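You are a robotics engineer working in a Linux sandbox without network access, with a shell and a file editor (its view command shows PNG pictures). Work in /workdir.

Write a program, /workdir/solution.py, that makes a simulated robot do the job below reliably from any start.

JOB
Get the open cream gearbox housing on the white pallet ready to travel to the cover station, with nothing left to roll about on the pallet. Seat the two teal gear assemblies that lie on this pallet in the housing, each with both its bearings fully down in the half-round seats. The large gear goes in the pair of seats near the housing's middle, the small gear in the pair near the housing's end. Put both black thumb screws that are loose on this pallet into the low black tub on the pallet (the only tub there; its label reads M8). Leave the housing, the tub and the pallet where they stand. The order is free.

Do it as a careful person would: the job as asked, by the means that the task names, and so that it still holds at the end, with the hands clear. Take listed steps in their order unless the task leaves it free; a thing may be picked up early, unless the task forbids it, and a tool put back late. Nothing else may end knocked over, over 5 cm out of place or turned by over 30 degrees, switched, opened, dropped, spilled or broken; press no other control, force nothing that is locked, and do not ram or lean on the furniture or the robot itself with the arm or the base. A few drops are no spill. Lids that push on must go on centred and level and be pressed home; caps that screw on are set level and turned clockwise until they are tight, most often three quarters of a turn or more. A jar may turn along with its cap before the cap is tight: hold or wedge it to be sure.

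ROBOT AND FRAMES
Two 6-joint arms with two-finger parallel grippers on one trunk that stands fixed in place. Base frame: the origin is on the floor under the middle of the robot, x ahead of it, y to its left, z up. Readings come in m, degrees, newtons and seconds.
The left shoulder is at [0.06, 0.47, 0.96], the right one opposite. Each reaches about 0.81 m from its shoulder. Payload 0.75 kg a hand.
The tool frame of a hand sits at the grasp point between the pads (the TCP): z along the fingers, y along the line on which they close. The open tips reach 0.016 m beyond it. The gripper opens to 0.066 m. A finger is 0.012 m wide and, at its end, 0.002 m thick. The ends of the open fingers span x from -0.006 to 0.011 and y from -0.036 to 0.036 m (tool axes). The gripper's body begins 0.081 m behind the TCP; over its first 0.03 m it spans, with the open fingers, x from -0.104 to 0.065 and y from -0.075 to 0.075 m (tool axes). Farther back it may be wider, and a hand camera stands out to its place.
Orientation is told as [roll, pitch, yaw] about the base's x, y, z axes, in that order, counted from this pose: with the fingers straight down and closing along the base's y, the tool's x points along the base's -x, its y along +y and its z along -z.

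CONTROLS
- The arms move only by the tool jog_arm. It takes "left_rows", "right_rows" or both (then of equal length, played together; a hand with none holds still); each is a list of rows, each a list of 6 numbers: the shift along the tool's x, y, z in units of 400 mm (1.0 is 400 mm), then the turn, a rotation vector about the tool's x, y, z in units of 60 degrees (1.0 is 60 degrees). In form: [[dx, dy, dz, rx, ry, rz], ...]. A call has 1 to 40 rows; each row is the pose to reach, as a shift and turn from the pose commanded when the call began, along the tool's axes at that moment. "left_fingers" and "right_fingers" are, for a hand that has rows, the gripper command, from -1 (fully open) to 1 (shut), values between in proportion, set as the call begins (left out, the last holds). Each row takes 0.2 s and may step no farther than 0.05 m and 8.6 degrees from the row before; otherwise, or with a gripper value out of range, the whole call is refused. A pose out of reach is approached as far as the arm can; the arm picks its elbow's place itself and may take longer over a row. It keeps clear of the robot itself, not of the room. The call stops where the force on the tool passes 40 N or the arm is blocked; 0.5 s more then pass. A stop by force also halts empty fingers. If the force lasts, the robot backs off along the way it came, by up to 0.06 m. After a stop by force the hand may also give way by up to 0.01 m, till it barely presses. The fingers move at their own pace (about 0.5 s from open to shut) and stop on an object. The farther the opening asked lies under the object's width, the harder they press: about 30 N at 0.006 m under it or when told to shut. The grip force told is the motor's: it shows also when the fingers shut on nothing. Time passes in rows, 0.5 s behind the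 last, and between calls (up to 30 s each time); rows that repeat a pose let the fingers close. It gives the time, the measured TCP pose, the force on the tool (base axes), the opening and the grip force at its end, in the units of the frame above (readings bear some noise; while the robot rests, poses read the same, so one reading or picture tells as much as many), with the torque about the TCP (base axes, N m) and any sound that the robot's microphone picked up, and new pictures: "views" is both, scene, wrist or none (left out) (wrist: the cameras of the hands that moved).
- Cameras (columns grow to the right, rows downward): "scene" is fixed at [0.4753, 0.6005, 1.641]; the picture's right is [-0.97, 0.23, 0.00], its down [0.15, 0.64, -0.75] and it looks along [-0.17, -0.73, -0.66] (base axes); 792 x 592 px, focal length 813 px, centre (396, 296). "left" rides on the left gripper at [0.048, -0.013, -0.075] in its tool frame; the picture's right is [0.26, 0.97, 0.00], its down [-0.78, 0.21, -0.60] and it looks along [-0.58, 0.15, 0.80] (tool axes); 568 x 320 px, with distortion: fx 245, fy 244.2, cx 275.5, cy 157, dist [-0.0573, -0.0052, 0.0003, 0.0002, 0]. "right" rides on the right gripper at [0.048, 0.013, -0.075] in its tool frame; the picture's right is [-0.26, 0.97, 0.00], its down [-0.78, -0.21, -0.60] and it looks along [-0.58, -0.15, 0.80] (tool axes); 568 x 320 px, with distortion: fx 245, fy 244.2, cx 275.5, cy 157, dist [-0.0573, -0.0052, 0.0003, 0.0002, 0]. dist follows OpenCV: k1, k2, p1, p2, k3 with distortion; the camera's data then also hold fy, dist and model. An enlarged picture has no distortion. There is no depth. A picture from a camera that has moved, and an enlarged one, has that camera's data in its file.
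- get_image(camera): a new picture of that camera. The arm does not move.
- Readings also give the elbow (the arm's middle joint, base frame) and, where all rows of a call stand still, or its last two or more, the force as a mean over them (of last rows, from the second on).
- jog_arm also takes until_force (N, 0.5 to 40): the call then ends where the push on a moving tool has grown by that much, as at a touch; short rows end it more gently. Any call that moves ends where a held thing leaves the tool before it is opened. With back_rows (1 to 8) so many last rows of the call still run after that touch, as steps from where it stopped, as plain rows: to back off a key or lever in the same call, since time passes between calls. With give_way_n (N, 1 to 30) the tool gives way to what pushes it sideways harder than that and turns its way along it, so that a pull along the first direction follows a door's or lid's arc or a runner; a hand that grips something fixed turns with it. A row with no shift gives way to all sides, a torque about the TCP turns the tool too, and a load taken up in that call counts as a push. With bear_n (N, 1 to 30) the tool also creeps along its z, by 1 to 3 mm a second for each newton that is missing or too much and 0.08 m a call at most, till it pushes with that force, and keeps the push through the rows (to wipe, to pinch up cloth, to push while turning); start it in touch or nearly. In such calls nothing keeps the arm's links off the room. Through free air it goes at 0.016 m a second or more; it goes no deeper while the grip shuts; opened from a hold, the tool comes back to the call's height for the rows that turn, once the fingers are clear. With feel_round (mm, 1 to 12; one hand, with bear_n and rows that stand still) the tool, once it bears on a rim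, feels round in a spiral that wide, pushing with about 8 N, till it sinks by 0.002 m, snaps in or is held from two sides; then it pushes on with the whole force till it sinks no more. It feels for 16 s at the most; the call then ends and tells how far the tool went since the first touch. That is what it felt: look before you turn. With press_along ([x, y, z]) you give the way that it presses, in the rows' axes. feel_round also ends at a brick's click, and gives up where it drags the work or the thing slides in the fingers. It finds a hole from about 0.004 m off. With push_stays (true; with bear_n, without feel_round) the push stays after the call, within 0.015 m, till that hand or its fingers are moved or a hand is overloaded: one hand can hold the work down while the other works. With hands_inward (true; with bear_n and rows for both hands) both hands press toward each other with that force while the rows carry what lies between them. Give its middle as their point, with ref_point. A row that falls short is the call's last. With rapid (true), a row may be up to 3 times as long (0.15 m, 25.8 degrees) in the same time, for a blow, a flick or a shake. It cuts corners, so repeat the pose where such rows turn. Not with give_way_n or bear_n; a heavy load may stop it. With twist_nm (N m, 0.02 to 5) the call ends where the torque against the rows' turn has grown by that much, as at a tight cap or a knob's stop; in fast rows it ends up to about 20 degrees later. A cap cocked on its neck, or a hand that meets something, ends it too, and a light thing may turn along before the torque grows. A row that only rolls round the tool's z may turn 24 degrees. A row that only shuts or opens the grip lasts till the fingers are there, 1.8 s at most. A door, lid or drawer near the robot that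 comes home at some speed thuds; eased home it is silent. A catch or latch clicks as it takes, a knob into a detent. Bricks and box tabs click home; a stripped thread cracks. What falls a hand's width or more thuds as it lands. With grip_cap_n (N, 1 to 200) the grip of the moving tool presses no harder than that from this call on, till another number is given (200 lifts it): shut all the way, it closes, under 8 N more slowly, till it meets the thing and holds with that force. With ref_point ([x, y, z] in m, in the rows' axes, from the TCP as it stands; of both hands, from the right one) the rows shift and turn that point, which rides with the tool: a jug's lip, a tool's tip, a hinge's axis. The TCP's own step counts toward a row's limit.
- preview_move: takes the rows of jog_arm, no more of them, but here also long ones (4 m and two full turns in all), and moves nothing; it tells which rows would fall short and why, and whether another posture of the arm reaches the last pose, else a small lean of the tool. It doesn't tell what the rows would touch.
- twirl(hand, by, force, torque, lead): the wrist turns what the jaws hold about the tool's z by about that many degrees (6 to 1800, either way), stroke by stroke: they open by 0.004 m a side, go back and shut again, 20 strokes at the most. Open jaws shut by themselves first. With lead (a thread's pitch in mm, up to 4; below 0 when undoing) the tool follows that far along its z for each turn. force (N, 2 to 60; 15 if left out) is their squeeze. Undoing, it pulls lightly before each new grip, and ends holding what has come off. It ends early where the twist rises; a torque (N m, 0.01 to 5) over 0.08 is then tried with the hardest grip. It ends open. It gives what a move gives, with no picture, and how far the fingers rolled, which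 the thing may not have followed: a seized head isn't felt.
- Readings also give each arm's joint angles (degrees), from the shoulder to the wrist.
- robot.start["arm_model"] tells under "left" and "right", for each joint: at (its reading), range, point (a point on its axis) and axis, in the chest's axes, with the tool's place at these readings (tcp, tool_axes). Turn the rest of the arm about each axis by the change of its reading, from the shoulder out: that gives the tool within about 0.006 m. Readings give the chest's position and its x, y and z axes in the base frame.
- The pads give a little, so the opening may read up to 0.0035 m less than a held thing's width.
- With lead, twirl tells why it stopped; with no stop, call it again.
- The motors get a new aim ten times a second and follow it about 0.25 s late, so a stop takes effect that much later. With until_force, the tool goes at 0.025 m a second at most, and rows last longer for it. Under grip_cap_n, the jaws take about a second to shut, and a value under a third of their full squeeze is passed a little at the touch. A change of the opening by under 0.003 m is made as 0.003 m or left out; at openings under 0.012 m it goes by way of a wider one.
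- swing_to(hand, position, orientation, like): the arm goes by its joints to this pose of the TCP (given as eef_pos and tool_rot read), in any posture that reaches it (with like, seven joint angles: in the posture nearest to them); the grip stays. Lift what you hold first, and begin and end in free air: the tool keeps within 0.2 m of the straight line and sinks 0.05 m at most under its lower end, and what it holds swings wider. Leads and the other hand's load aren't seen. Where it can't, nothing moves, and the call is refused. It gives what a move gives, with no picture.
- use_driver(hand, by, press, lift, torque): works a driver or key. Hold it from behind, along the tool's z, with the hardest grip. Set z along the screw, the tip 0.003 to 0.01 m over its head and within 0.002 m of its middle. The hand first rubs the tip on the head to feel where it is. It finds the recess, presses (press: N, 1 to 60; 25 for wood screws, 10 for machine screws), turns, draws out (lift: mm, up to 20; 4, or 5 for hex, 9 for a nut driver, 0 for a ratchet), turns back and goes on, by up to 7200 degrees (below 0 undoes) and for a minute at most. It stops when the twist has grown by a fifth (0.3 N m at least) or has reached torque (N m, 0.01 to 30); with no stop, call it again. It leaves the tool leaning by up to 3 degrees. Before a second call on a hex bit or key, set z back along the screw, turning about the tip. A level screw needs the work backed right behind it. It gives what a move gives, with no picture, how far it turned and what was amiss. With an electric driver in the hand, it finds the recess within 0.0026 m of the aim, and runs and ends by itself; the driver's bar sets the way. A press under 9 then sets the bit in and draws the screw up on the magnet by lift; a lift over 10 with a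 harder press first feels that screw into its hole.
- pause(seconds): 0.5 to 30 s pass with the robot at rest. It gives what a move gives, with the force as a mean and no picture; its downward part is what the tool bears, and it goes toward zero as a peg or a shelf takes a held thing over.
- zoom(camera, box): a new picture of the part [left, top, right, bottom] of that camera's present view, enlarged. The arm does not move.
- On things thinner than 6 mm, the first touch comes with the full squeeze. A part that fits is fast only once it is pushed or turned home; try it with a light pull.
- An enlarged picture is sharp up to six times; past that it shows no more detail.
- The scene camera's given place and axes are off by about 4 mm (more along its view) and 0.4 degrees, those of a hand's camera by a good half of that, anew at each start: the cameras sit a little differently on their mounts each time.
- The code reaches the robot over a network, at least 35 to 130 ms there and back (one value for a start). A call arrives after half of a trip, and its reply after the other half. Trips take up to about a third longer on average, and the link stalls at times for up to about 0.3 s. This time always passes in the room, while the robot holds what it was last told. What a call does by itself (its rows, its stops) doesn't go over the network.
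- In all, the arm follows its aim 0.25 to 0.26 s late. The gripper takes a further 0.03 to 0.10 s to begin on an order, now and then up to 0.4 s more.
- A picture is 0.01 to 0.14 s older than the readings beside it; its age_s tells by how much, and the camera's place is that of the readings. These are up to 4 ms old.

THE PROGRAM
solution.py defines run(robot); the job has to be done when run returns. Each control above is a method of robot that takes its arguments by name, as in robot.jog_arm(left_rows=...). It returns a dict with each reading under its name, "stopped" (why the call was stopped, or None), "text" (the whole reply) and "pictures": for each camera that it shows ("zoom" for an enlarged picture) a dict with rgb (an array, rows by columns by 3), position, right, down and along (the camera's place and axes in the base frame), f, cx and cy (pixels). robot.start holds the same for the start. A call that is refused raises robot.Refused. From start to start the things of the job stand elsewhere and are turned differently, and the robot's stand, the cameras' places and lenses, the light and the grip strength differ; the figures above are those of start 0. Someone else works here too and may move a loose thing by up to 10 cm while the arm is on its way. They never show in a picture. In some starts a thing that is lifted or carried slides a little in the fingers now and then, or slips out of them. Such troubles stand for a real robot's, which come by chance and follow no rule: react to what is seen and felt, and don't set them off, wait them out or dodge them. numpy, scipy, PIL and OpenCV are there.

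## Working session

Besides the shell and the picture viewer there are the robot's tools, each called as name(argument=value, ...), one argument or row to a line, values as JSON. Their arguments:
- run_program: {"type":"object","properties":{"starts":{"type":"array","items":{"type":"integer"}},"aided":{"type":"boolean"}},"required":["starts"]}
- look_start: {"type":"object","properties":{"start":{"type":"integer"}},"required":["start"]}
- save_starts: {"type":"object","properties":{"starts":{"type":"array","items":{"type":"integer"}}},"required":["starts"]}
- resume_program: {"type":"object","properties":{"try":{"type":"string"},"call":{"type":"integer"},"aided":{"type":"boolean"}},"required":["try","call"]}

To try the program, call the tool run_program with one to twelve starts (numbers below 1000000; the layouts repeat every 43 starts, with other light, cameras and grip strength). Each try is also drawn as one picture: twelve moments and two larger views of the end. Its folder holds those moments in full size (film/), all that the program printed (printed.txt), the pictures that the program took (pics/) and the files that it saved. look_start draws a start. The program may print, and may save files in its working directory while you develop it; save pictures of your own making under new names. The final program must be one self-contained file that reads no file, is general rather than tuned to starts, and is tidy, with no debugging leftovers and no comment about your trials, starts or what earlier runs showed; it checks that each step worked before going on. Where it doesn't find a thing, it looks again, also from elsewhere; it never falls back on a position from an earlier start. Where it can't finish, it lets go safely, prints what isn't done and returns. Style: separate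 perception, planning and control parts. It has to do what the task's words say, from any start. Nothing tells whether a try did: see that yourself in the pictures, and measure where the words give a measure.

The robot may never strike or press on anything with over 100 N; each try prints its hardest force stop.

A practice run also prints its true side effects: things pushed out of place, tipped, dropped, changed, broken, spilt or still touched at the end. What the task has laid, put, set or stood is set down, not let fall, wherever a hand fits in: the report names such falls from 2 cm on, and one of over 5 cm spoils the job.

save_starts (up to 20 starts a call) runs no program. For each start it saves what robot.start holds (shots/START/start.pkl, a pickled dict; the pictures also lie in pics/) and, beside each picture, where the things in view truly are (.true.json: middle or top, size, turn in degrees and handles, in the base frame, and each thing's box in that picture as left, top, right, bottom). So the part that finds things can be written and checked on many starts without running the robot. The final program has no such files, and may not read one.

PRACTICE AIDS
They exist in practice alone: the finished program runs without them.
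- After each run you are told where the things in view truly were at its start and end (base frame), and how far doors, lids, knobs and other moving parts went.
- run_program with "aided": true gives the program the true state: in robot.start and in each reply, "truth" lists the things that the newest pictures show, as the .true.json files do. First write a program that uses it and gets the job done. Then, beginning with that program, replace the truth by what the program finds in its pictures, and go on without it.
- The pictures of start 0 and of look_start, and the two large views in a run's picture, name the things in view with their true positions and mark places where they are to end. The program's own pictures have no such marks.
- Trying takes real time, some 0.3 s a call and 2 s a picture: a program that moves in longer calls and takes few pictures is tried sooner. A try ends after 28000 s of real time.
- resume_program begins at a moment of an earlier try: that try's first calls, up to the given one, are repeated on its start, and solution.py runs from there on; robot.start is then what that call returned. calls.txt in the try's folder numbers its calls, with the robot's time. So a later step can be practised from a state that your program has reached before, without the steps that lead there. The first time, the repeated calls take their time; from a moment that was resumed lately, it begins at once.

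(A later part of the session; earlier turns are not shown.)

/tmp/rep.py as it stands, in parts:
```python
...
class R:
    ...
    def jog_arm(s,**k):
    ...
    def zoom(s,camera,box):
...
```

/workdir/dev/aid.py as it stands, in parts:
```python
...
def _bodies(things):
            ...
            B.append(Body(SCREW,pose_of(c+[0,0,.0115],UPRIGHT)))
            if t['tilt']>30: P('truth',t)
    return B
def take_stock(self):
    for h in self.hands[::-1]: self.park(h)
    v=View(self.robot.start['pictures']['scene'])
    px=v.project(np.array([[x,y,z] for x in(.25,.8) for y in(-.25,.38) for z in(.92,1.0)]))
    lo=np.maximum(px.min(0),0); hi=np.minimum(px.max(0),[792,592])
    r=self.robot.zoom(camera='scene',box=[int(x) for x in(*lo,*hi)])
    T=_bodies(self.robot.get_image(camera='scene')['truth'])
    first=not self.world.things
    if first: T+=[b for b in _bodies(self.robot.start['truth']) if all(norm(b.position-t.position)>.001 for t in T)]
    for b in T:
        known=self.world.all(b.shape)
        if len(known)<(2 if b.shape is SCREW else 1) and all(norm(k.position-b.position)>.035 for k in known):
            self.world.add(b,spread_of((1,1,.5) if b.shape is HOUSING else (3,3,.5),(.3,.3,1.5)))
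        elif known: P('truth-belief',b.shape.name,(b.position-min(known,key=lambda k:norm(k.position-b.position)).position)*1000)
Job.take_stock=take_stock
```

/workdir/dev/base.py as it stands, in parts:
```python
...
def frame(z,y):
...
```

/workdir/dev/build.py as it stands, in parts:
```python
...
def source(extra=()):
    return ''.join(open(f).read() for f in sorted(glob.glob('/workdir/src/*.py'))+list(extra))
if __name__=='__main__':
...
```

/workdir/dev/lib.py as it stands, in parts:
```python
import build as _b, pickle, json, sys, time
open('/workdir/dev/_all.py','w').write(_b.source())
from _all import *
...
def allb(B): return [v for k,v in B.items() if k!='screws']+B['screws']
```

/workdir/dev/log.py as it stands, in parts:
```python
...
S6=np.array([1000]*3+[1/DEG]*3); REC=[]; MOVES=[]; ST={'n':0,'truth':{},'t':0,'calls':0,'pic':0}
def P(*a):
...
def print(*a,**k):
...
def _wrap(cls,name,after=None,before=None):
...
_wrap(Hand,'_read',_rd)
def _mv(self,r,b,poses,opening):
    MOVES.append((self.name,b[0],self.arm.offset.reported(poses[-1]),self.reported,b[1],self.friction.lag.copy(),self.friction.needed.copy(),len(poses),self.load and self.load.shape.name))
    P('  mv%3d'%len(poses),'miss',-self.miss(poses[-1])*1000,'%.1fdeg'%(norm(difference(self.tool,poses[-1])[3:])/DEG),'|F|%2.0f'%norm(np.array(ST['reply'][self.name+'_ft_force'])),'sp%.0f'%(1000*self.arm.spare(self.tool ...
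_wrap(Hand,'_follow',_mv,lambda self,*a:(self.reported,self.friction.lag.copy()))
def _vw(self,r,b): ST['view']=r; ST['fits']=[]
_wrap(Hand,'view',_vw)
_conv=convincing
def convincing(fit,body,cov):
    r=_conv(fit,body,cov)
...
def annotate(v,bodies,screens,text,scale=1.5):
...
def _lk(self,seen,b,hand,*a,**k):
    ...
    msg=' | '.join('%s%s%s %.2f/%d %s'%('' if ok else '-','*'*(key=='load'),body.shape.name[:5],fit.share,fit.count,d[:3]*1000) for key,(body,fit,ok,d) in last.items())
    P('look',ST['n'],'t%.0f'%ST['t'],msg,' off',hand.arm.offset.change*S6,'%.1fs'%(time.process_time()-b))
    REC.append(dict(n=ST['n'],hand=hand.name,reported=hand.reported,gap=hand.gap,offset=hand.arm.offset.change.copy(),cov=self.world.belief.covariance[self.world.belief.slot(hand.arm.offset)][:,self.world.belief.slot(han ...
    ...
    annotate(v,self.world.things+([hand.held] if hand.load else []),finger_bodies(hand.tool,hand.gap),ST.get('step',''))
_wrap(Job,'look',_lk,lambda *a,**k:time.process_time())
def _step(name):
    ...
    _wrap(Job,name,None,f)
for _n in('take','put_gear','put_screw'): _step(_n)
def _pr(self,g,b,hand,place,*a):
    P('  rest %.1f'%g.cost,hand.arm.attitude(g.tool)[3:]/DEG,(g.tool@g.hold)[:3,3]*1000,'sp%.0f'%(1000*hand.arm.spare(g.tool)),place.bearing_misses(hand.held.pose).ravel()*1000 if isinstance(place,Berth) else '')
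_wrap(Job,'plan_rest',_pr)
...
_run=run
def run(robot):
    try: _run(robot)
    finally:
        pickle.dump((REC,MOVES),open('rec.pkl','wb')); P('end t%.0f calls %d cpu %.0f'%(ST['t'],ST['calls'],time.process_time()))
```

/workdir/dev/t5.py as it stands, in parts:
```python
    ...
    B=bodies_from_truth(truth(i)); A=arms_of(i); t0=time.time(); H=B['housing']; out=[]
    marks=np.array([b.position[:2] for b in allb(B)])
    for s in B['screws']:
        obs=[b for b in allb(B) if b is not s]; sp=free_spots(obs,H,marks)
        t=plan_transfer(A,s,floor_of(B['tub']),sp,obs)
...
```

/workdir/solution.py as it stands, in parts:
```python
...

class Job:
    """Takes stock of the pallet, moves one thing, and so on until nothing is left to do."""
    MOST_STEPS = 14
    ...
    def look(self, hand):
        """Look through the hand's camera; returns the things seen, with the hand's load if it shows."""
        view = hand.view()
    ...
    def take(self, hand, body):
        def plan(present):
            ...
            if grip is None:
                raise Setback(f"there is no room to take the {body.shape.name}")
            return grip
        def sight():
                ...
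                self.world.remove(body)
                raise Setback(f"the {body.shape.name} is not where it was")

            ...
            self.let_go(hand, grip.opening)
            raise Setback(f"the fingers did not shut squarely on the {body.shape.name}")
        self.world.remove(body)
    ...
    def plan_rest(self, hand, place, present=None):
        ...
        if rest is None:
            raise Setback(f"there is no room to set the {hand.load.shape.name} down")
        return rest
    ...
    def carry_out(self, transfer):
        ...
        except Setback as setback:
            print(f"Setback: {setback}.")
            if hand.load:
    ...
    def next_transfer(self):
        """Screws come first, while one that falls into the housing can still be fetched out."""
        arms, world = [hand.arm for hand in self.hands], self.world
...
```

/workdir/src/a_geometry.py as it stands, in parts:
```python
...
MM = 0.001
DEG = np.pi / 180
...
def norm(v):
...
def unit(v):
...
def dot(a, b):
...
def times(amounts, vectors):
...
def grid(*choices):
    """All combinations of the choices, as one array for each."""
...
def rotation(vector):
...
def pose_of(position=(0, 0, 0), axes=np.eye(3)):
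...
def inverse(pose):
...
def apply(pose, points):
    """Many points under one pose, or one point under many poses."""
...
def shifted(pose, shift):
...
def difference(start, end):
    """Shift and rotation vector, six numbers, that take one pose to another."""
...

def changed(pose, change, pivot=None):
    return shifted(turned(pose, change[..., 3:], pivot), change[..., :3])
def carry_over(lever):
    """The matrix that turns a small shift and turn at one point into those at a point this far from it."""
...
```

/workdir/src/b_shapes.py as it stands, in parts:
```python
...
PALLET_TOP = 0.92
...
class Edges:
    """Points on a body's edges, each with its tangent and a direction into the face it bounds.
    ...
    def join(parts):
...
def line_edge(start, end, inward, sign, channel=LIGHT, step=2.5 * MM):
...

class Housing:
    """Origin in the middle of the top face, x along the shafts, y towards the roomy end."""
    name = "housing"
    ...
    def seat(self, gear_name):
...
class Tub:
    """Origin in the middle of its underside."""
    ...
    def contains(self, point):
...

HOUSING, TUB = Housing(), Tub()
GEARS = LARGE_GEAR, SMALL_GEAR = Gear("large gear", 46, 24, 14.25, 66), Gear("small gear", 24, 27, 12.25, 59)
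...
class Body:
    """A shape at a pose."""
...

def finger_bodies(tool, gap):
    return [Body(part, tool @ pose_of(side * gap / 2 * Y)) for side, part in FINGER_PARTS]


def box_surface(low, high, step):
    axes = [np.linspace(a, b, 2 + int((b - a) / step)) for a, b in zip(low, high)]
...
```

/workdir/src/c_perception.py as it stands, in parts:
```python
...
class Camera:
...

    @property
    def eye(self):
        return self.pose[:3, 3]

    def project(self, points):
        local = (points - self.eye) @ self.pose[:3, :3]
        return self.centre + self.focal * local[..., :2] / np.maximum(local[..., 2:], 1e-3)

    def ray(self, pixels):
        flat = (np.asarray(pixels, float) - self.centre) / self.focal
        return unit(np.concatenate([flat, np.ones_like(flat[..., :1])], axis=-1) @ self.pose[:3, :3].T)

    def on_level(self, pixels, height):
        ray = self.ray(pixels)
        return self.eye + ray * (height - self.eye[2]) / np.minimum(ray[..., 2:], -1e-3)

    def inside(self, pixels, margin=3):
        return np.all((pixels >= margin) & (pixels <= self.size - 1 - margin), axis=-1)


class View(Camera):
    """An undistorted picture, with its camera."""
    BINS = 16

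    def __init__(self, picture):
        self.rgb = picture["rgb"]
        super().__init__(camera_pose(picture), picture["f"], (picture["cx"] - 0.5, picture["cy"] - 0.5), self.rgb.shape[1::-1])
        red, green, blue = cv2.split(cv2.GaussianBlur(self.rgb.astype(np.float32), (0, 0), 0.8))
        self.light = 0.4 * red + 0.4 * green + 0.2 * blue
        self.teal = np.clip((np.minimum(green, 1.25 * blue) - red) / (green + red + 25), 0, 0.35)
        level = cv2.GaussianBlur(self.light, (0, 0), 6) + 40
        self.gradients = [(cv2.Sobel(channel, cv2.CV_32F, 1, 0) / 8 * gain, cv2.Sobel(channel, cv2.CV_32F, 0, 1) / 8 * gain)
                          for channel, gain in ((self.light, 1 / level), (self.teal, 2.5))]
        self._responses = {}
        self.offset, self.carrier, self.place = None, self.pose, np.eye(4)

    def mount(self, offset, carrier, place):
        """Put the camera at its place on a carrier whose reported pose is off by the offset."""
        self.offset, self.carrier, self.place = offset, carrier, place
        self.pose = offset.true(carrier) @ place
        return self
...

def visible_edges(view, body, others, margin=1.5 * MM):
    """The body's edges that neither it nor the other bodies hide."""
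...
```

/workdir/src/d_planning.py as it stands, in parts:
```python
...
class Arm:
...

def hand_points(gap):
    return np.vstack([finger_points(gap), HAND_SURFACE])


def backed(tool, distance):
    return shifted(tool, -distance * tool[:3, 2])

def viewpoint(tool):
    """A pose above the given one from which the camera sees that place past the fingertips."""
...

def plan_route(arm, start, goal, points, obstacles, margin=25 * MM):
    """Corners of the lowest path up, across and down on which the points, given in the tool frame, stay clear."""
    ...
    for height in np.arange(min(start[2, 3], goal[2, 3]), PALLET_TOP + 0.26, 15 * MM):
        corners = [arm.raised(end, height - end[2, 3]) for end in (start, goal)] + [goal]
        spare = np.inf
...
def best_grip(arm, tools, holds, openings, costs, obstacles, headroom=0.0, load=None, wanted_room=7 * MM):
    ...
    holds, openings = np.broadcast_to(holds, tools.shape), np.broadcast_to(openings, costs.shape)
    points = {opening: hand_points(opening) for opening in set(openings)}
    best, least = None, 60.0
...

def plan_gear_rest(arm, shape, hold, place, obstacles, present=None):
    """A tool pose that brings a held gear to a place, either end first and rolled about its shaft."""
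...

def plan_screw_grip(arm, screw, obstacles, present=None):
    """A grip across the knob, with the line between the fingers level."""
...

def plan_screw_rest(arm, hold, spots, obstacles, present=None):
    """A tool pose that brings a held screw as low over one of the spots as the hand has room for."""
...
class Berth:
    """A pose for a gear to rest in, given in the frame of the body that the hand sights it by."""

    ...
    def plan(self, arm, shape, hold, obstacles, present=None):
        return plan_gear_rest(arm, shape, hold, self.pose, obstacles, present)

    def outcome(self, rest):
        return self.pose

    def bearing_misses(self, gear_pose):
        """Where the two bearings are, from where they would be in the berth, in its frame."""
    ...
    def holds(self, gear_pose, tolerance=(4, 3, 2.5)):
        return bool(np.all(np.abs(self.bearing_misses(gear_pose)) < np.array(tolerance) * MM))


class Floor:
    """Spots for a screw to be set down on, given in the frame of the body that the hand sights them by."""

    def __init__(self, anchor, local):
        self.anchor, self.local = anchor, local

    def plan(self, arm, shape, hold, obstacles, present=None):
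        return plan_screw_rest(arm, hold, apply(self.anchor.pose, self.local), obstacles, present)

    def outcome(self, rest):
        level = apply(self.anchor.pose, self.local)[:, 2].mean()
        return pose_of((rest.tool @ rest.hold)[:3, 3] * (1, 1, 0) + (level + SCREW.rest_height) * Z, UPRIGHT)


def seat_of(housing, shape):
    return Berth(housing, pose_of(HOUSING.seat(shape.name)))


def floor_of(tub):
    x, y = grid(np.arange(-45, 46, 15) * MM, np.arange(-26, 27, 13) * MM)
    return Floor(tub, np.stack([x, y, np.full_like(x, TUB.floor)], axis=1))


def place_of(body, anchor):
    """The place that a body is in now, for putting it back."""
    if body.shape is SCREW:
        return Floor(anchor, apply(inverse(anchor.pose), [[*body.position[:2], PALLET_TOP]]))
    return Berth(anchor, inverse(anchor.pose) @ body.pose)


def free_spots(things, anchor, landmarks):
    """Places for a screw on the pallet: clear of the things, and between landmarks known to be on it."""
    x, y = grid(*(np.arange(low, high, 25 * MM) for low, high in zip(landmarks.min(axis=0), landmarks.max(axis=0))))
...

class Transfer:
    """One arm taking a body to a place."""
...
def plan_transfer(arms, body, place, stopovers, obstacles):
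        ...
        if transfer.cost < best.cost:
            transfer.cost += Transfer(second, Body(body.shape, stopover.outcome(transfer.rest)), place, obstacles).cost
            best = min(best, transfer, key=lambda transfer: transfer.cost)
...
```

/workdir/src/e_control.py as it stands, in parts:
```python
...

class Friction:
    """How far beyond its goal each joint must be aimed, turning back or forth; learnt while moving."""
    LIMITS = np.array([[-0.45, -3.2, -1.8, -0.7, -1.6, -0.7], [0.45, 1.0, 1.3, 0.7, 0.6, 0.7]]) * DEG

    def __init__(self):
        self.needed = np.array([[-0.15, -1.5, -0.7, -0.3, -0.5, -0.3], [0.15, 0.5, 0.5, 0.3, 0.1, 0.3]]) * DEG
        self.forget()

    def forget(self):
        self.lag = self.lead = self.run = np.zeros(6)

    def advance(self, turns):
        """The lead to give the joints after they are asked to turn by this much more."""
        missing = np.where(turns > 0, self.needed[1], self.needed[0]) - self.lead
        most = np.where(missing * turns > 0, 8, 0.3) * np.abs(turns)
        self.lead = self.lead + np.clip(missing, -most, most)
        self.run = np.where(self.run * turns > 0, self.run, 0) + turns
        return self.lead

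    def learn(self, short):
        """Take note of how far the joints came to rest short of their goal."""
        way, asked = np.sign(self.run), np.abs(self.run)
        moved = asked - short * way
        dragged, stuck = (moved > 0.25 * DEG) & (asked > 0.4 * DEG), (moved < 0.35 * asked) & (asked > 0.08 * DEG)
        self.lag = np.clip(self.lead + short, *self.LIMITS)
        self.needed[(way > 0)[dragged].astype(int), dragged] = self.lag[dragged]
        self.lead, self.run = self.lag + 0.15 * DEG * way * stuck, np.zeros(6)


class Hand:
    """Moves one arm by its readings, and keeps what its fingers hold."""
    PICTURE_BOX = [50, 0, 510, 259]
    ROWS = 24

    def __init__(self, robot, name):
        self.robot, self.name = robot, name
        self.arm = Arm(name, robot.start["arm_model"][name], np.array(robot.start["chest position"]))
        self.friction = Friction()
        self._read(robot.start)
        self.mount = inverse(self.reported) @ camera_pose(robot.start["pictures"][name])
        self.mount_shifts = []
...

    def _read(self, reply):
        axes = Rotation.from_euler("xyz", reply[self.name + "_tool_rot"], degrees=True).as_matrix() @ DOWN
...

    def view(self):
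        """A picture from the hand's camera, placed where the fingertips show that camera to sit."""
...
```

View /tmp/m1.jpg

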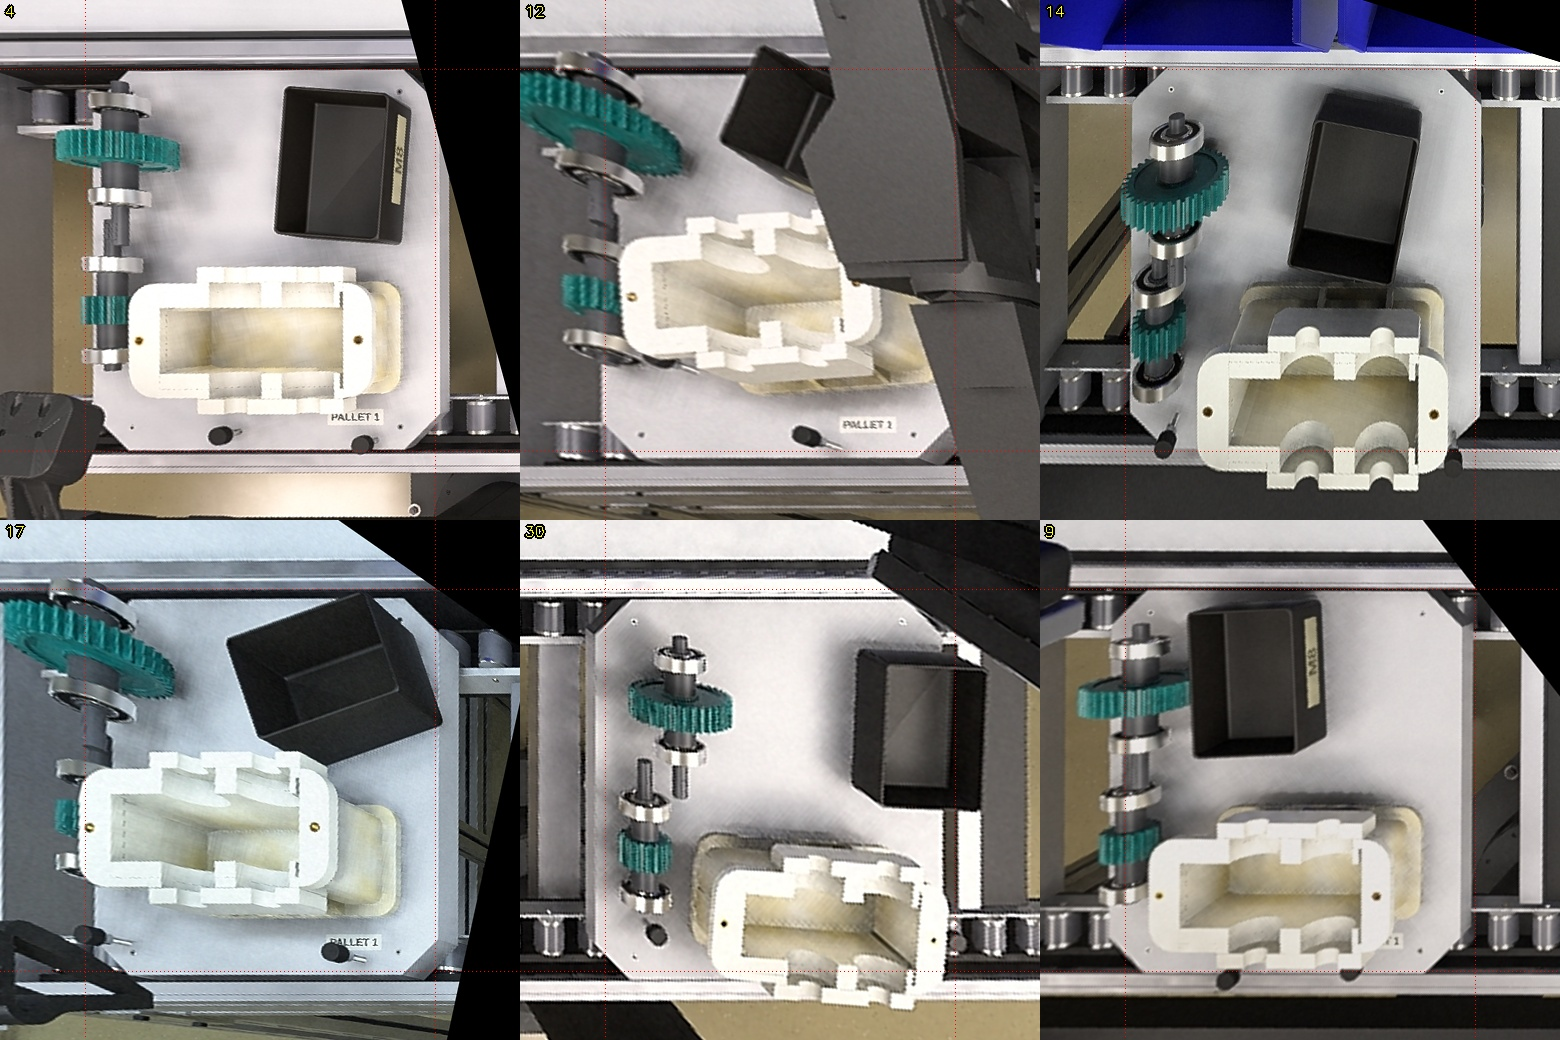

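```bash
cd /workdir && cat > dev/ed.py <<'E'
def sub(path, old, new):
    s=open(path).read(); assert s.count(old)==1,(path,old[:60],s.count(old)); open(path,'w').write(s.replace(old,new))
def between(path, a, b, new):
    s=open(path).read(); assert s.count(a)==1,(path,a,s.count(a)); i=s.index(a); j=s.index(b,i) if b else len(s); open(path,'w').write(s[:i]+new+s[j:])
A,B,C,D,E,F=['/workdir/src/'+n for n in('a_geometry.py','b_shapes.py','c_perception.py','d_planning.py','e_control.py','f_job.py')]
E
cat > /tmp/e.py <<'EOF'
import sys; sys.path.insert(0,'/workdir/dev')
from ed import *
sub(B,'''class Housing:
''','''class Pallet:
    """Origin in the middle of the top face, a rectangle with its corners cut off."""
    name = "pallet"
    rest_height = 0.0
    radius = 0.25
    half = np.array([191, 175]) * MM
    cut = 39 * MM

    def __init__(self):
        quarter = [self.half * (1, 0), self.half - (0, self.cut), self.half - (self.cut, 0), self.half * (0, 1)]
        parts = []
        for signs in itertools.product((-1, 1), repeat=2):
            corners = [np.append(corner * signs, 0) for corner in quarter]
            parts += [line_edge(a, b, -unit(a + b), 1, step=step * MM) for a, b, step in zip(corners, corners[1:], (7, 3, 7))]
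        self._edges = Edges.join(parts)

    def edges(self, eye):
        return self._edges

    def beyond(self, points):
        """How far outside the outline the points are, seen from above."""
        q = np.abs(points[..., :2]) - self.half
        return np.maximum(q.max(axis=-1), (q.sum(axis=-1) + self.cut) / np.sqrt(2))

    def distance(self, points):
        return np.maximum(self.beyond(points), points[..., 2])


class Housing:
''')
sub(B,"HOUSING, TUB = Housing(), Tub()","PALLET, HOUSING, TUB = Pallet(), Housing(), Tub()")
sub(B,'''def finger_bodies(tool, gap):
    return [Body(part, tool @ pose_of(side * gap / 2 * Y)) for side, part in FINGER_PARTS]


''','')
open(B,'a').write('''

class Bulk:
    """The room that a hand takes up with its fingers at some gap, and with a load posed in the tool frame."""

    def __init__(self, gap, load=None):
        self.parts = [Body(part, pose_of(side * gap / 2 * Y)) for side, part in FINGER_PARTS]
        self.points = np.vstack([finger_points(gap), HAND_SURFACE])
        if load:
            self.parts.append(load)
            self.points = np.vstack([self.points, apply(load.pose, load.shape.surface)])

    def screens(self, tool):
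        """The bodies that block the view of the hand's own camera."""
        return [Body(part.shape, tool @ part.pose) for part in self.parts]
''')
sub(C,'''def visible_edges(view''','''def in_sight(camera, points, bodies):
    """Which points lie well within the camera's picture and behind none of the bodies."""
    seen = camera.inside(camera.project(points), 12)
    seen[seen] = unobstructed(points[seen], camera.eye, bodies, -0.15 * MM)
    return seen


def visible_edges(view''')
sub(D,'''def hand_points(gap):
    return np.vstack([finger_points(gap), HAND_SURFACE])


''','')
sub(D,"points = {opening: hand_points(opening) for opening in set(openings)}","points = {opening: Bulk(opening).points for opening in set(openings)}")
between(D,"def viewpoint(tool)","def plan_route",'''def sights(arm, lens, bulk, tools, targets, things):
    """For each pose of the hand, which target points its camera sees; none where the pose is cramped."""
    seen = np.zeros((len(tools), len(targets)), bool)
    for index in np.flatnonzero(arm.strain(tools) < 3):
        tool = tools[index]
        if clearance(apply(tool, bulk.points), things) > 22 * MM:
            seen[index] = in_sight(lens.at(tool @ lens.pose), targets, bulk.screens(tool) + things)
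    return seen


def plan_viewpoints(arm, lens, bulk, near, bodies, things):
    """Poses above the given one and turned like it, those first from which the camera sees most of the bodies."""
    shifts = np.stack(grid(np.arange(-100, 101, 50), np.arange(-100, 101, 50), (70, 120)), axis=1) * MM
    tools = arm.within_reach(shifted(near, shifts), EASY_REACH + 6 * MM)
    eye = apply(near, CAMERA) + 0.1 * Z
    targets = [apply(body.pose, body.shape.edges(apply(inverse(body.pose), eye)).point[::2]) for body in bodies]
    seen = sights(arm, lens, bulk, tools, np.vstack(targets), things)
    counts = [part.sum(axis=1) for part in np.split(seen, np.cumsum([len(points) for points in targets])[:-1], axis=1)]
    worth = np.prod(counts, axis=0) ** (1 / len(bodies)) / (1 + (norm(tools[:, :3, 3] - near[:3, 3]) / 0.17) ** 2)
    return [tools[index] for index in np.argsort(-worth) if worth[index] > 0]


''')
between(D,"def plan_route","        corners = [arm","""def plan_route(arm, start, goal, points, obstacles, lowest=0.0, margin=25 * MM):
    \"\"\"Corners of the lowest path up, across and down on which the points, given in the tool frame, stay clear.\"\"\"
    ends = [(end[:3, 3], clearance(apply(end, points), obstacles)) for end in (start, goal)]
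    best, most = None, -np.inf
    for height in max(lowest, min(start[2, 3], goal[2, 3])) + np.arange(0, 0.22, 15 * MM):
""")
between(D,"def plan_gear_rest","def plan_screw_grip",'''def plan_rest(arm, shape, hold, place, obstacles, present=None):
    """A tool pose that brings a held thing to a place, rolled about its axis, and a gear either end first."""
    end, roll = grid((0, np.pi) if shape in GEARS else (0,), np.arange(0, 360, 3) * DEG)
    tools = place @ pose_of(axes=rotation(times(end, Z)) @ rotation(times(roll, X))) @ inverse(hold)
    tools = tools[tools[:, 2, 2] < -0.35]
    costs = 0.5 * (norm((apply(tools, TIPS) - place[:3, 3])[:, :2]) / (15 * MM)) ** 2 + turning_cost(tools, present)
    return best_grip(arm, tools, hold, shape.grip_width + 12 * MM, costs, obstacles, headroom=28 * MM)


''')
sub(D,"def plan_screw_rest(","def plan_drop(")
sub(D,"return plan_screw_rest(","return plan_drop(")
sub(D,"return plan_gear_rest(","return plan_rest(")
sub(D,'"""A pose for a gear to rest in, given','"""A pose for a thing to rest in, given')
between(D,"    def bearing_misses","class Floor",'''    def misses(self, pose):
        """Where two points on a thing's axis, a gear's bearings, are from where they would be in the berth."""
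        bearings = apply(inverse(self.pose) @ pose, BEARINGS)
        return bearings - BEARINGS * np.sign(bearings[1, 0] - bearings[0, 0])

    def holds(self, pose, tolerance=(4, 3, 2.5)):
        return bool(np.all(np.abs(self.misses(pose)) < np.array(tolerance) * MM))


''')
between(D,"class Floor:","class Transfer",'''class Floor:
    """The floor of the tub, as a place for screws."""
    SPOTS = np.stack(grid(np.arange(-45, 46, 15) * MM, np.arange(-26, 27, 13) * MM, [TUB.floor]), axis=1)

    def __init__(self, tub):
        self.anchor = tub

    def plan(self, arm, shape, hold, obstacles, present=None):
        return plan_drop(arm, hold, apply(self.anchor.pose, self.SPOTS), obstacles, present)


def seat_of(housing, shape):
    return Berth(housing, pose_of(HOUSING.seat(shape.name)))


def berth_at(pose, anchor):
    return Berth(anchor, inverse(anchor.pose) @ pose)


def pallet_spots(pallet, step, border):
    spots = np.stack(grid(*(np.arange(-half + border, half, step) for half in PALLET.half), [0.0]), axis=1)
    return apply(pallet.pose, spots[PALLET.beyond(spots) < MM - border])


def screw_stands(pallet, anchor, things):
    """Berths for a screw standing on the pallet, clear of the things."""
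    spots = pallet_spots(pallet, 25 * MM, 20 * MM) * (1, 1, 0) + PALLET_TOP * Z
    room = np.min([body.distance(spots + rise * Z) for body in things for rise in (10 * MM, 45 * MM, 70 * MM)], axis=0)
    return [berth_at(pose_of(spot + SCREW.rest_height * Z, UPRIGHT), anchor) for spot in spots[room > 24 * MM]]


''')
sub(D,'''    def outcome(self, rest):
        return self.pose

''','')
sub(D,"stopover.outcome(transfer.rest)","stopover.pose")

between(E,"class Friction:","    def _read",'''class Friction:
    """How far beyond its goal each joint must be aimed, turning back or forth; refined while moving."""
    USUAL = np.array([[-0.15, -0.7, -0.6, -0.2, -0.4, -0.2], [0.15, 0.8, 0.4, 0.2, 0.15, 0.2]]) * DEG
    STRETCHED = np.array([[0, -7.0, 0, 0, 0, 0], [0, -1.5, 0, 0, 0, 0]]) * DEG  # more for each metre of the upper arm's span
    LEEWAY = np.array([0.7, 1.6, 1.6, 1.2, 1.2, 1.2]) * DEG

    def __init__(self, arm):
        self.arm, self.learnt = arm, np.zeros((2, 6))
        self.lead, self.run = np.zeros(6), np.zeros(6)

    def usual(self, pose):
        upper, _, hinge, _ = self.arm.links(pose)
        return self.USUAL + self.STRETCHED * dot(np.cross(upper, -Z), hinge)

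    def advance(self, pose, turns):
        """The lead to give the joints after they are asked to turn by this much more."""
        back, forth = self.usual(pose) + self.learnt
        missing = np.where(turns > 0, forth, back) - self.lead
        most = np.where(missing * turns > 0, 10, 0.3) * np.abs(turns)
        self.lead = self.lead + np.clip(missing, -most, most)
        self.run = np.where(self.run * turns > 0, self.run, 0) + turns
        return self.lead

    def learn(self, pose, lag):
        """Take note of how far the joints came to rest behind their aim; returns what is believable of it."""
        usual, way, asked = self.usual(pose), np.sign(self.run), np.abs(self.run)
        moved = asked - (lag - self.lead) * way
        dragged, stuck = (moved > 0.25 * DEG) & (asked > 0.4 * DEG), (moved < 0.35 * asked) & (asked > 0.08 * DEG)
        lag = np.clip(lag, usual[0] - self.LEEWAY, usual[1] + self.LEEWAY)
        same_way = np.array([way < 0, way > 0])
        surprise = np.sum((lag - usual - self.learnt) * same_way, axis=0)
        self.learnt += surprise * np.where(same_way, 0.7, 0.3) * dragged + surprise * same_way * (stuck & (surprise * way > 0))
        self.lead, self.run = lag + 0.1 * DEG * way * stuck, np.zeros(6)
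        return lag


class Hand:
    """Moves one arm by its readings, and keeps what its fingers hold."""
    PICTURE_BOX = [50, 0, 510, 259]
    ROWS = 24
    LIGHT_JOINTS = [0, 3, 4, 5]  # these bear little weight, so they follow small moves best

    def __init__(self, robot, name):
        self.robot, self.name = robot, name
        self.arm = Arm(name, robot.start["arm_model"][name], np.array(robot.start["chest position"]))
        self.friction = Friction(self.arm)
        self._read(robot.start)
        self.aim = self.reported
        self.mount = inverse(self.reported) @ camera_pose(robot.start["pictures"][name])
        self.mount_shifts = []
        self.lens = None  # the camera of the latest view, its pose being in the tool frame
        self.load = None  # the held body, its pose being in the tool frame

''')
between(E,"    def view(self):",None,'''    @property
    def bulk(self):
        return Bulk(self.gap, self.load)

    def view(self):
        """A picture from the hand's camera, placed where the fingertips show that camera to sit."""
        view = View(self.robot.zoom(camera=self.name, box=self.PICTURE_BOX)["pictures"]["zoom"])
        self.reported = view.pose @ inverse(self.mount)
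        if self.load is None and len(self.mount_shifts) < 7:
            fit = fit_near(view, Body(Fingertips(self.gap), self.reported), [], spread_of(3, 0.25), 14)
            if fit.share > 0.75:
                self.mount_shifts.append(apply(inverse(fit.pose), view.eye) - self.mount[:3, 3])
        self.lens = view.at(shifted(self.mount, np.median(self.mount_shifts or [np.zeros(3)], axis=0)))
        return view.mount(self.arm.offset, self.reported, self.lens.pose)

    def _jog(self, aims, opening):
        """Pass the arm's aim through these poses; False if the arm was stopped."""
        steps = np.reshape([difference(self.aim, aim) for aim in aims], (-1, 2, 3))
        order = {self.name + "_rows": (steps @ self.aim[:3, :3] / [[0.4], [60 * DEG]]).reshape(-1, 6).tolist()}
        if opening is not None:
            order[self.name + "_fingers"] = float(np.clip(1 - 2 * opening / FULL_GAP, -1, 1))
        reply = self.robot.jog_arm(**order)
        self._read(reply)
        self.aim = aims[-1]
        if reply["stopped"]:
            self.aim, self.friction.lead, self.friction.run = self.reported, np.zeros(6), np.zeros(6)
        if self.load and self.gap < 2 * MM:
            name, self.load = self.load.shape.name, None
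            raise Setback(f"the {name} has slipped out of the fingers")
        return not reply["stopped"]

    def set_fingers(self, opening):
        self._jog([self.aim], opening)
        self.friction.lead = self.arm.turns(self.reported, self.aim)

    def _follow(self, poses, opening):
        """Pass through poses that lie close together; False if the arm was stopped."""
        previous, aims = self.reported, [self.aim]
        for pose in map(self.arm.offset.reported, poses):
            lead = self.friction.advance(pose, self.arm.turns(previous, pose))
            step = difference(aims[-1], self.arm.after(pose, lead))
            count = 1 + int(max(norm(step[:3]) / 0.045, norm(step[3:]) / (7.5 * DEG)))
            aims += [changed(aims[-1], step * (index + 1) / count) for index in range(count)]
            previous = pose
        aims += aims[-1:] * (len(aims) > 4)
        if not all(self._jog(aims[first:first + self.ROWS], opening) for first in range(1, len(aims), self.ROWS)):
            return False
        lag = self.arm.turns(self.reported, self.aim)
        believable = self.friction.learn(self.reported, lag)
        if np.any(believable != lag):
            self.aim = self.arm.after(self.reported, believable)
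        return True

    def go(self, corners, step=8 * MM, opening=None):
        """Move along straight lines. Near full stretch friction reads as force, so a stop there is passed over."""
        path = [pose for start, end in zip([self.tool] + corners, corners) for pose in self.arm.glide(start, end, step)]
        for _ in range(8):
            if self._follow(path, opening):
                return
            if self.arm.spare(self.tool) > 45 * MM:
                break
            ahead = min(1 + np.argmin([remoteness(self.tool, pose) for pose in path]), len(path) - 1)
            path = self.arm.glide(self.tool, path[ahead], step) + path[ahead + 1:]
        raise Setback(f"the {self.name} hand was stopped on its way")

    @property
    def focus(self):
        """The point that matters in the tool frame: the middle of the load, or else between the fingertips."""
        return self.load.position if self.load else TIPS

    def miss(self, goal):
        return apply(goal, self.focus) - apply(self.tool, self.focus)

    def settle(self, goal, tolerance, tries=4):
        """Correct until the focus is within the tolerance, in mm for each base axis, of its goal."""
        scale = np.append(np.array(tolerance) * MM, [1.2 * DEG] * 3)
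        for _ in range(tries):
            error = np.append(self.miss(goal), difference(self.tool, goal)[3:]) / scale
            if np.abs(error).max() < 1:
                return
            light = self.arm.jacobian(self.reported)[:, self.LIGHT_JOINTS]
            effect = carry_over(self.tool[:3, :3] @ self.focus) @ light / scale[:, None]
            turns = np.linalg.lstsq(effect, error, rcond=None)[0]
            self.go([changed(self.tool, light @ turns) if np.abs(error - effect @ turns).max() < 0.7 else goal])

    def rise(self, height):
        self.settle(self.arm.raised(self.tool, height), (5, 5, 4), 3)

    def sink(self):
        """Go straight down until the load rests on something."""
        while clearance(apply(self.tool, self.bulk.points), []) > MM:
            level = self.tool[2, 3]
            self.settle(shifted(self.tool, -8 * MM * Z), (5, 5, 4), 2)
            if self.tool[2, 3] > level - 2 * MM:
                return
''')
sub(A,'''def changed(pose''','''def remoteness(start, end):
    """The distance between two poses, a turn counting as the way that it moves the hand."""
    change = difference(start, end)
    return np.hypot(norm(change[:3]), 0.2 * norm(change[3:]))


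def changed(pose''')
EOF
python /tmp/e.py && cat > src/f_job.py <<'E'


# ======================================================================================
# The job
# ======================================================================================

class Job:
    """Takes stock of the pallet, moves one thing, and so on until nothing is left to do."""
    MOST_STEPS = 14

    def __init__(self, robot):
        self.robot, self.world = robot, World()
        self.hands = [Hand(robot, name) for name in ("left", "right")]
        self.last_look = {hand: hand.reported for hand in self.hands}
        self.scene_offset = Offset()
        for offset in [self.scene_offset] + [hand.arm.offset for hand in self.hands]:
            self.world.belief.add(offset, offset.PRIOR)
        self.pallet = None
        self.screws_in_tub = 0

    # ---- Looking

    def look(self, hand, sag=0.0):
        """Look through the hand's camera; returns the things seen, with the hand's load if it shows."""
        view, seen = hand.view(), []
        self.world.belief.loosen(hand.arm.offset, HandOffset.drift(remoteness(self.last_look[hand], hand.reported), sag))
        self.last_look[hand] = hand.reported
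        if hand.load:
            for spread in (spread_of(3, 4), spread_of(10, 12))[:1 if hand.load.shape is SCREW else 2]:
                fit = fit_expected(view, hand.held, Bulk(hand.gap).screens(hand.tool), spread)
                if convincing(fit, hand.held, spread):
                    hand.load.pose = inverse(hand.tool) @ fit.pose
                    seen.append(hand.load)
                    break
        return seen + self.world.observe(view, hand.bulk.screens(hand.tool))

    def inspect(self, hand, near, bodies):
        """Look at the bodies from above a pose, and if need be from a second place; True if all were seen."""
        tools = plan_viewpoints(hand.arm, hand.lens, hand.bulk, near, bodies, self.world.things)
        for tool in tools[:1] + [tool for tool in tools if remoteness(tool, tools[0]) > 45 * MM][:1]:
            self.travel(hand, tool)
            if set(bodies) <= set(self.look(hand)):
                return True
        return False

    # ---- Moving

    def travel(self, hand, goal, opening=None):
        """An empty hand keeps above where things may have been moved to; a load is carried low."""
        far = norm(hand.miss(goal)) > 70 * MM
        lowest = PALLET_TOP + 0.13 if hand.load is None and norm(hand.miss(goal)[:2]) > 0.15 else 0.0
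        points = Bulk(opening or hand.gap, hand.load).points
        corners = plan_route(hand.arm, hand.tool, hand.arm.within_reach(goal), points, self.world.things, lowest)
        hand.go(corners, 22 * MM if far else 9 * MM, opening)

    def park(self, hand):
        goal = hand.arm.posed(hand.arm.shoulder + [0.16, np.sign(hand.arm.shoulder[1]) * 0.12, 0.17])
        if norm(hand.miss(goal)) > 30 * MM:
            self.travel(hand, goal)

    # ---- Taking and putting

    def take(self, hand, body):
        def plan(present):
            grip = plan_grip(hand.arm, body, self.world.others(body), present)
            if grip is None:
                raise Setback(f"there is no room to take the {body.shape.name}")
            return grip

        def sight():
            self.world.belief.loosen(body, spread_of((1.5, 1.5, 0), (0, 0, 1)))
            if body not in self.look(hand):
                self.world.remove(body)
                raise Setback(f"the {body.shape.name} is not where it was")

        grip = plan(None)
        for back in (75 * MM, 35 * MM):
            self.travel(hand, backed(grip.tool, back), grip.opening)
            sight()
            grip = plan(hand.tool)
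        if norm(hand.miss(backed(grip.tool, 35 * MM))) > 14 * MM:
            self.travel(hand, backed(grip.tool, 35 * MM), grip.opening)
        hand.go([backed(grip.tool, 7 * MM)], opening=grip.opening)
        hand.settle(grip.tool, (2, 2, 2.5), 3)
        relative = inverse(body.pose) @ grip.tool
        self.world.belief.loosen(body, spread_of((1.5, 1.5, 0), (0, 0, 1)))
        self.look(hand)
        hand.settle(body.pose @ relative, (2.5, 2.5, 3), 2)
        hand.set_fingers(0)
        self.world.remove(body)
        if not -4.5 * MM < hand.gap - body.shape.grip_width < 1.5 * MM:
            self.let_go(hand, grip.opening)
            raise Setback(f"the fingers did not shut squarely on the {body.shape.name}")
        hand.load = Body(body.shape, inverse(hand.tool) @ body.pose @ relative @ grip.hold)
        self.look(hand)
        hand.rise(28 * MM)
        self.look(hand, SAG * (body.shape in GEARS))

    def let_go(self, hand, opening):
        hand.load = None
        hand.set_fingers(opening)
        hand.rise(14 * MM)

    def plan_rest(self, hand, place, present=None):
        rest = place.plan(hand.arm, hand.load.shape, hand.load.pose, self.world.things, present)
        if rest is None:
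            raise Setback(f"there is no room to set the {hand.load.shape.name} down")
        return rest

    def lower(self, hand, rest):
        """Bring the load down in steps, stopping where it meets something too early."""
        for height, tolerance, tries in ((28, (0.8, 2, 3), 5), (18, (1.2, 2, 3), 2), (9, (2, 2, 3), 2), (0, (2, 2, 3), 1)):
            hand.settle(shifted(rest, height * MM * Z), tolerance, tries)
            if hand.miss(rest)[2] < -(height + 7) * MM:
                return
        hand.go([shifted(rest, -2 * MM * Z)])

    def set_down(self, hand, berth):
        shape, rest = hand.load.shape, self.plan_rest(hand, berth)
        for _ in range(3):
            self.travel(hand, hand.arm.raised(rest.tool, 40 * MM))
            self.look(hand)
            rest = self.plan_rest(hand, berth, hand.tool)
            self.lower(hand, rest.tool)
            self.look(hand)
            if np.all(np.abs(apply(hand.tool, hand.focus) - berth.pose[:3, 3]) < np.array([5, 5, 7]) * MM):
                break
            hand.rise(35 * MM + hand.miss(rest.tool)[2])
            self.inspect(hand, rest.tool, [berth.anchor])
        else:
            raise Setback(f"the {shape.name} would not go down")
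        body = hand.held
        self.world.add(body, spread_of(3, 3))
        self.let_go(hand, rest.opening)
        self.travel(hand, backed(hand.tool, 30 * MM))
        hand.set_fingers(FULL_GAP)
        self.look(hand, SAG * (shape in GEARS))
        self.inspect(hand, rest.tool, [body, berth.anchor])

    def put_in_tub(self, hand, floor):
        rest = self.plan_rest(hand, floor, hand.tool)
        self.travel(hand, hand.arm.raised(rest.tool, 35 * MM))
        self.look(hand)
        rest = self.plan_rest(hand, floor, hand.tool)
        hand.go([hand.arm.raised(rest.tool, 12 * MM)])
        hand.settle(rest.tool, (3, 3, 3), 3)
        if not TUB.contains(apply(inverse(floor.anchor.pose), hand.held.position - 12 * MM * Z)):
            raise Setback("the thumb screw did not get into the tub")
        self.let_go(hand, rest.opening)
        self.screws_in_tub += 1
        self.travel(hand, backed(hand.tool, 40 * MM))

    def put(self, hand, place):
        if not self.inspect(hand, self.plan_rest(hand, place).tool, [place.anchor]):
            raise Setback(f"the {place.anchor.shape.name} is not where it was")
        (self.set_down if isinstance(place, Berth) else self.put_in_tub)(hand, place)

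    def put_back(self, hand, berth):
        """Set the load down where it came from or, failing that, straight below the hand."""
        try:
            self.set_down(hand, berth)
        except Setback as setback:
            print(f"Setback: {setback}.")
        if hand.load:
            try:
                hand.sink()
            finally:
                self.let_go(hand, hand.gap + 14 * MM)

    def carry_out(self, transfer):
        hand = next(hand for hand in self.hands if hand.arm is transfer.arm)
        try:
            self.take(hand, transfer.body)
            self.put(hand, transfer.place)
        except Setback as setback:
            print(f"Setback: {setback}.")
            if hand.load:
                self.put_back(hand, berth_at(transfer.body.pose, self.world.one(HOUSING)))
            else:
                hand.rise(40 * MM)

    # ---- What is left to do

    def loose_gears(self):
        housing = self.world.one(HOUSING)
        return [gear for shape in GEARS for gear in self.world.all(shape) if not seat_of(housing, shape).holds(gear.pose)]

    def next_transfer(self):
        """Screws come first, while one that falls into the housing can still be fetched out."""
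        arms, world = [hand.arm for hand in self.hands], self.world
        housing = world.one(HOUSING)
        transfers = [plan_transfer(arms, screw, Floor(world.one(TUB)), screw_stands(self.pallet, housing, world.others(screw)), world.others(screw))
                     for screw in world.all(SCREW)]
        if not any(np.isfinite(transfer.cost) for transfer in transfers):
            transfers = plan_seating(arms, housing, self.loose_gears(), world.things)
        return min((transfer for transfer in transfers if np.isfinite(transfer.cost)), key=lambda transfer: transfer.cost, default=None)

    def work(self):
        for _ in range(self.MOST_STEPS):
            try:
                self.take_stock()
                transfer = self.next_transfer()
                if transfer is None:
                    return
                self.carry_out(transfer)
            except Setback as setback:
                print(f"Setback: {setback}.")


def run(robot):
    Job(robot).work()
E
cat > /tmp/e.py <<'EOF'
import sys; sys.path.insert(0,'/workdir/dev')
from ed import *
sub(F,'class Job:','SAG = 0.25 * DEG  # about what the weight of a gear may bend a joint by\n\n\nclass Job:')
L='/workdir/dev/log.py'
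between(L,"def _mv(","def _vw",'''def _mv(self,r,b,poses,opening):
    MOVES.append((self.name,b[0],self.arm.offset.reported(poses[-1]),self.reported,b[1],self.aim,self.friction.learnt.copy(),len(poses),self.load and self.load.shape.name,r))
    P('  mv%3d'%len(poses),'miss',-self.miss(poses[-1])*1000,'%.1fdeg'%(norm(difference(self.tool,poses[-1])[3:])/DEG),'|F|%2.0f'%norm(np.array(ST['reply'][self.name+'_ft_force'])),'sp%.0f'%(1000*self.arm.spare(self.tool)),'gap %.1f'%(self.gap*1000))
_wrap(Hand,'_follow',_mv,lambda self,*a:(self.reported,self.aim))
def _st(self,r,b,goal,tol,*a):
    if min(tol)<3: P('  settled',-self.miss(goal)*1000,tol)
_wrap(Hand,'settle',_st)
''')
between(L,"    P('look',ST","_wrap(Job,'look'",'''    tr=''
    if hand.load and hand.load.shape in GEARS and ST.get('truth'):
        T={x.shape:x for x in _bodies(ST['truth'])}
        if hand.load.shape in T and 'H' in ST: tr='err %s'%((apply(inverse(self.world.one(HOUSING).pose),hand.held.position)-apply(inverse(T.get(HOUSING,ST['H']).pose),T[hand.load.shape].position))*1000)
    P('look',ST['n'],'t%.0f'%ST['t'],msg,' off',difference(hand.reported,hand.tool)*S6,tr,'%.1fs'%(time.process_time()-b))
    REC.append(dict(n=ST['n'],hand=hand.name,reported=hand.reported,gap=hand.gap,offset=hand.arm.offset.values.copy(),cov=self.world.belief.covariance[self.world.belief.slot(hand.arm.offset)][:,self.world.belief.slot(hand.arm.offset)],
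        load=hand.load and (hand.load.shape.name,hand.load.pose),things=[(t.shape.name,t.pose,t in seen) for t in self.world.things],cam=v.pose,rgb=cv2.imencode('.png',v.rgb)[1],focal=v.focal,centre=v.centre))
    annotate(v,self.world.things+([hand.held] if hand.load else []),Bulk(hand.gap).screens(hand.tool),ST.get('step',''))
''')
sub(L,"for _n in('take','put_gear','put_screw'): _step(_n)","for _n in('take','put','set_down','put_back'): _step(_n)")
sub(L,"place.bearing_misses(","place.misses(")
sub(L,"self.bearing_misses(","self.misses(")
sub(L,"def run(robot):\n    try: _run(robot)","def run(robot):\n    z=robot.zoom\n    def zoom(**k):\n        r=z(**k); ST['truth']=r.get('truth'); return r\n    robot.zoom=zoom\n    try: _run(robot)")
I='/workdir/dev/aid.py'
between(I,"def take_stock",None,'''def take_stock(self):
    for h in self.hands[::-1]: self.park(h)
    v=View(self.robot.start['pictures']['scene'])
    T=_bodies(self.robot.get_image(camera='scene')['truth'])
    first=not self.world.things
    if first:
        T+=[b for b in _bodies(self.robot.start['truth']) if all(norm(b.position-t.position)>.001 for t in T)]
        c=[b.position+d for b in T for s,d in((SMALL_GEAR,[.05,-.135,0]),(LARGE_GEAR,[-.1,-.11,0])) if b.shape is s][0]
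        self.pallet=Body(PALLET,pose_of([c[0],c[1],.92]))
    px=v.project(self.pallet.position+np.array([[x,y,z] for x in(-.21,.21) for y in(-.19,.19) for z in(0,.06)]))
    lo=np.maximum(px.min(0),0); hi=np.minimum(px.max(0),[792,592])
    r=self.robot.zoom(camera='scene',box=[int(x) for x in(*lo,*hi)])
    tub=[b for b in T if b.shape is TUB]+self.world.all(TUB)
    for b in T:
        if b.shape is HOUSING: ST['H']=Body(HOUSING,b.pose)
        if b.shape is SCREW and tub and TUB.contains(apply(inverse(tub[0].pose),b.position)): continue
        known=self.world.all(b.shape)
        if known and min(norm(k.position-b.position) for k in known)>.02 and b.shape is not SCREW: self.world.remove(known.pop())
        if len(known)<(2 if b.shape is SCREW else 1) and all(norm(k.position-b.position)>.035 for k in known):
            self.world.add(b,spread_of((1,1,.5) if b.shape is HOUSING else (3,3,.5),(.3,.3,1.5)))
        elif known: P('truth-belief',b.shape.name,(b.position-min(known,key=lambda k:norm(k.position-b.position)).position)*1000)
Job.take_stock=take_stock
''')
sub(I,"            if t['tilt']>30: P('truth',t)\n","")
T='/workdir/dev/t5.py'
sub(T,"    marks=np.array([b.position[:2] for b in allb(B)])\n","    c=B['small'].position+[.05,-.135,0]; pal=Body(PALLET,pose_of([c[0],c[1],.92]))\n")
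sub(T,"free_spots(obs,H,marks)","screw_stands(pal,H,obs)"); sub(T,"floor_of(","Floor(")
EOF
python /tmp/e.py && python dev/t5.py 4 2 30 && python dev/build.py dev/log.py dev/aid.py && python -m pyflakes solution.py 2>&1 | head
```

```text
4 s r   3.0  2.7 l29 t-150 r38 z40 | s r   2.9  2.7 l29 t-136 r31 z40 | S l   1.3  1.1 | L l   1.1  1.5 5s 30
2 s r  10.5  9.4 l54 t-163 r19 z58 | s r  11.4 11.2 l54 t-163 r20 z54 | S lR 15.0  6.6 | L l   6.6  inf 2s 24
30 s lR 18.0  0.4 l45 t-113 r179 z28 | s r   3.3  3.1 l36 t 163 r39 z40 | S l   1.0  1.8 | L l   1.8  1.2 15s 41
python3.13: No module named pyflakes
```

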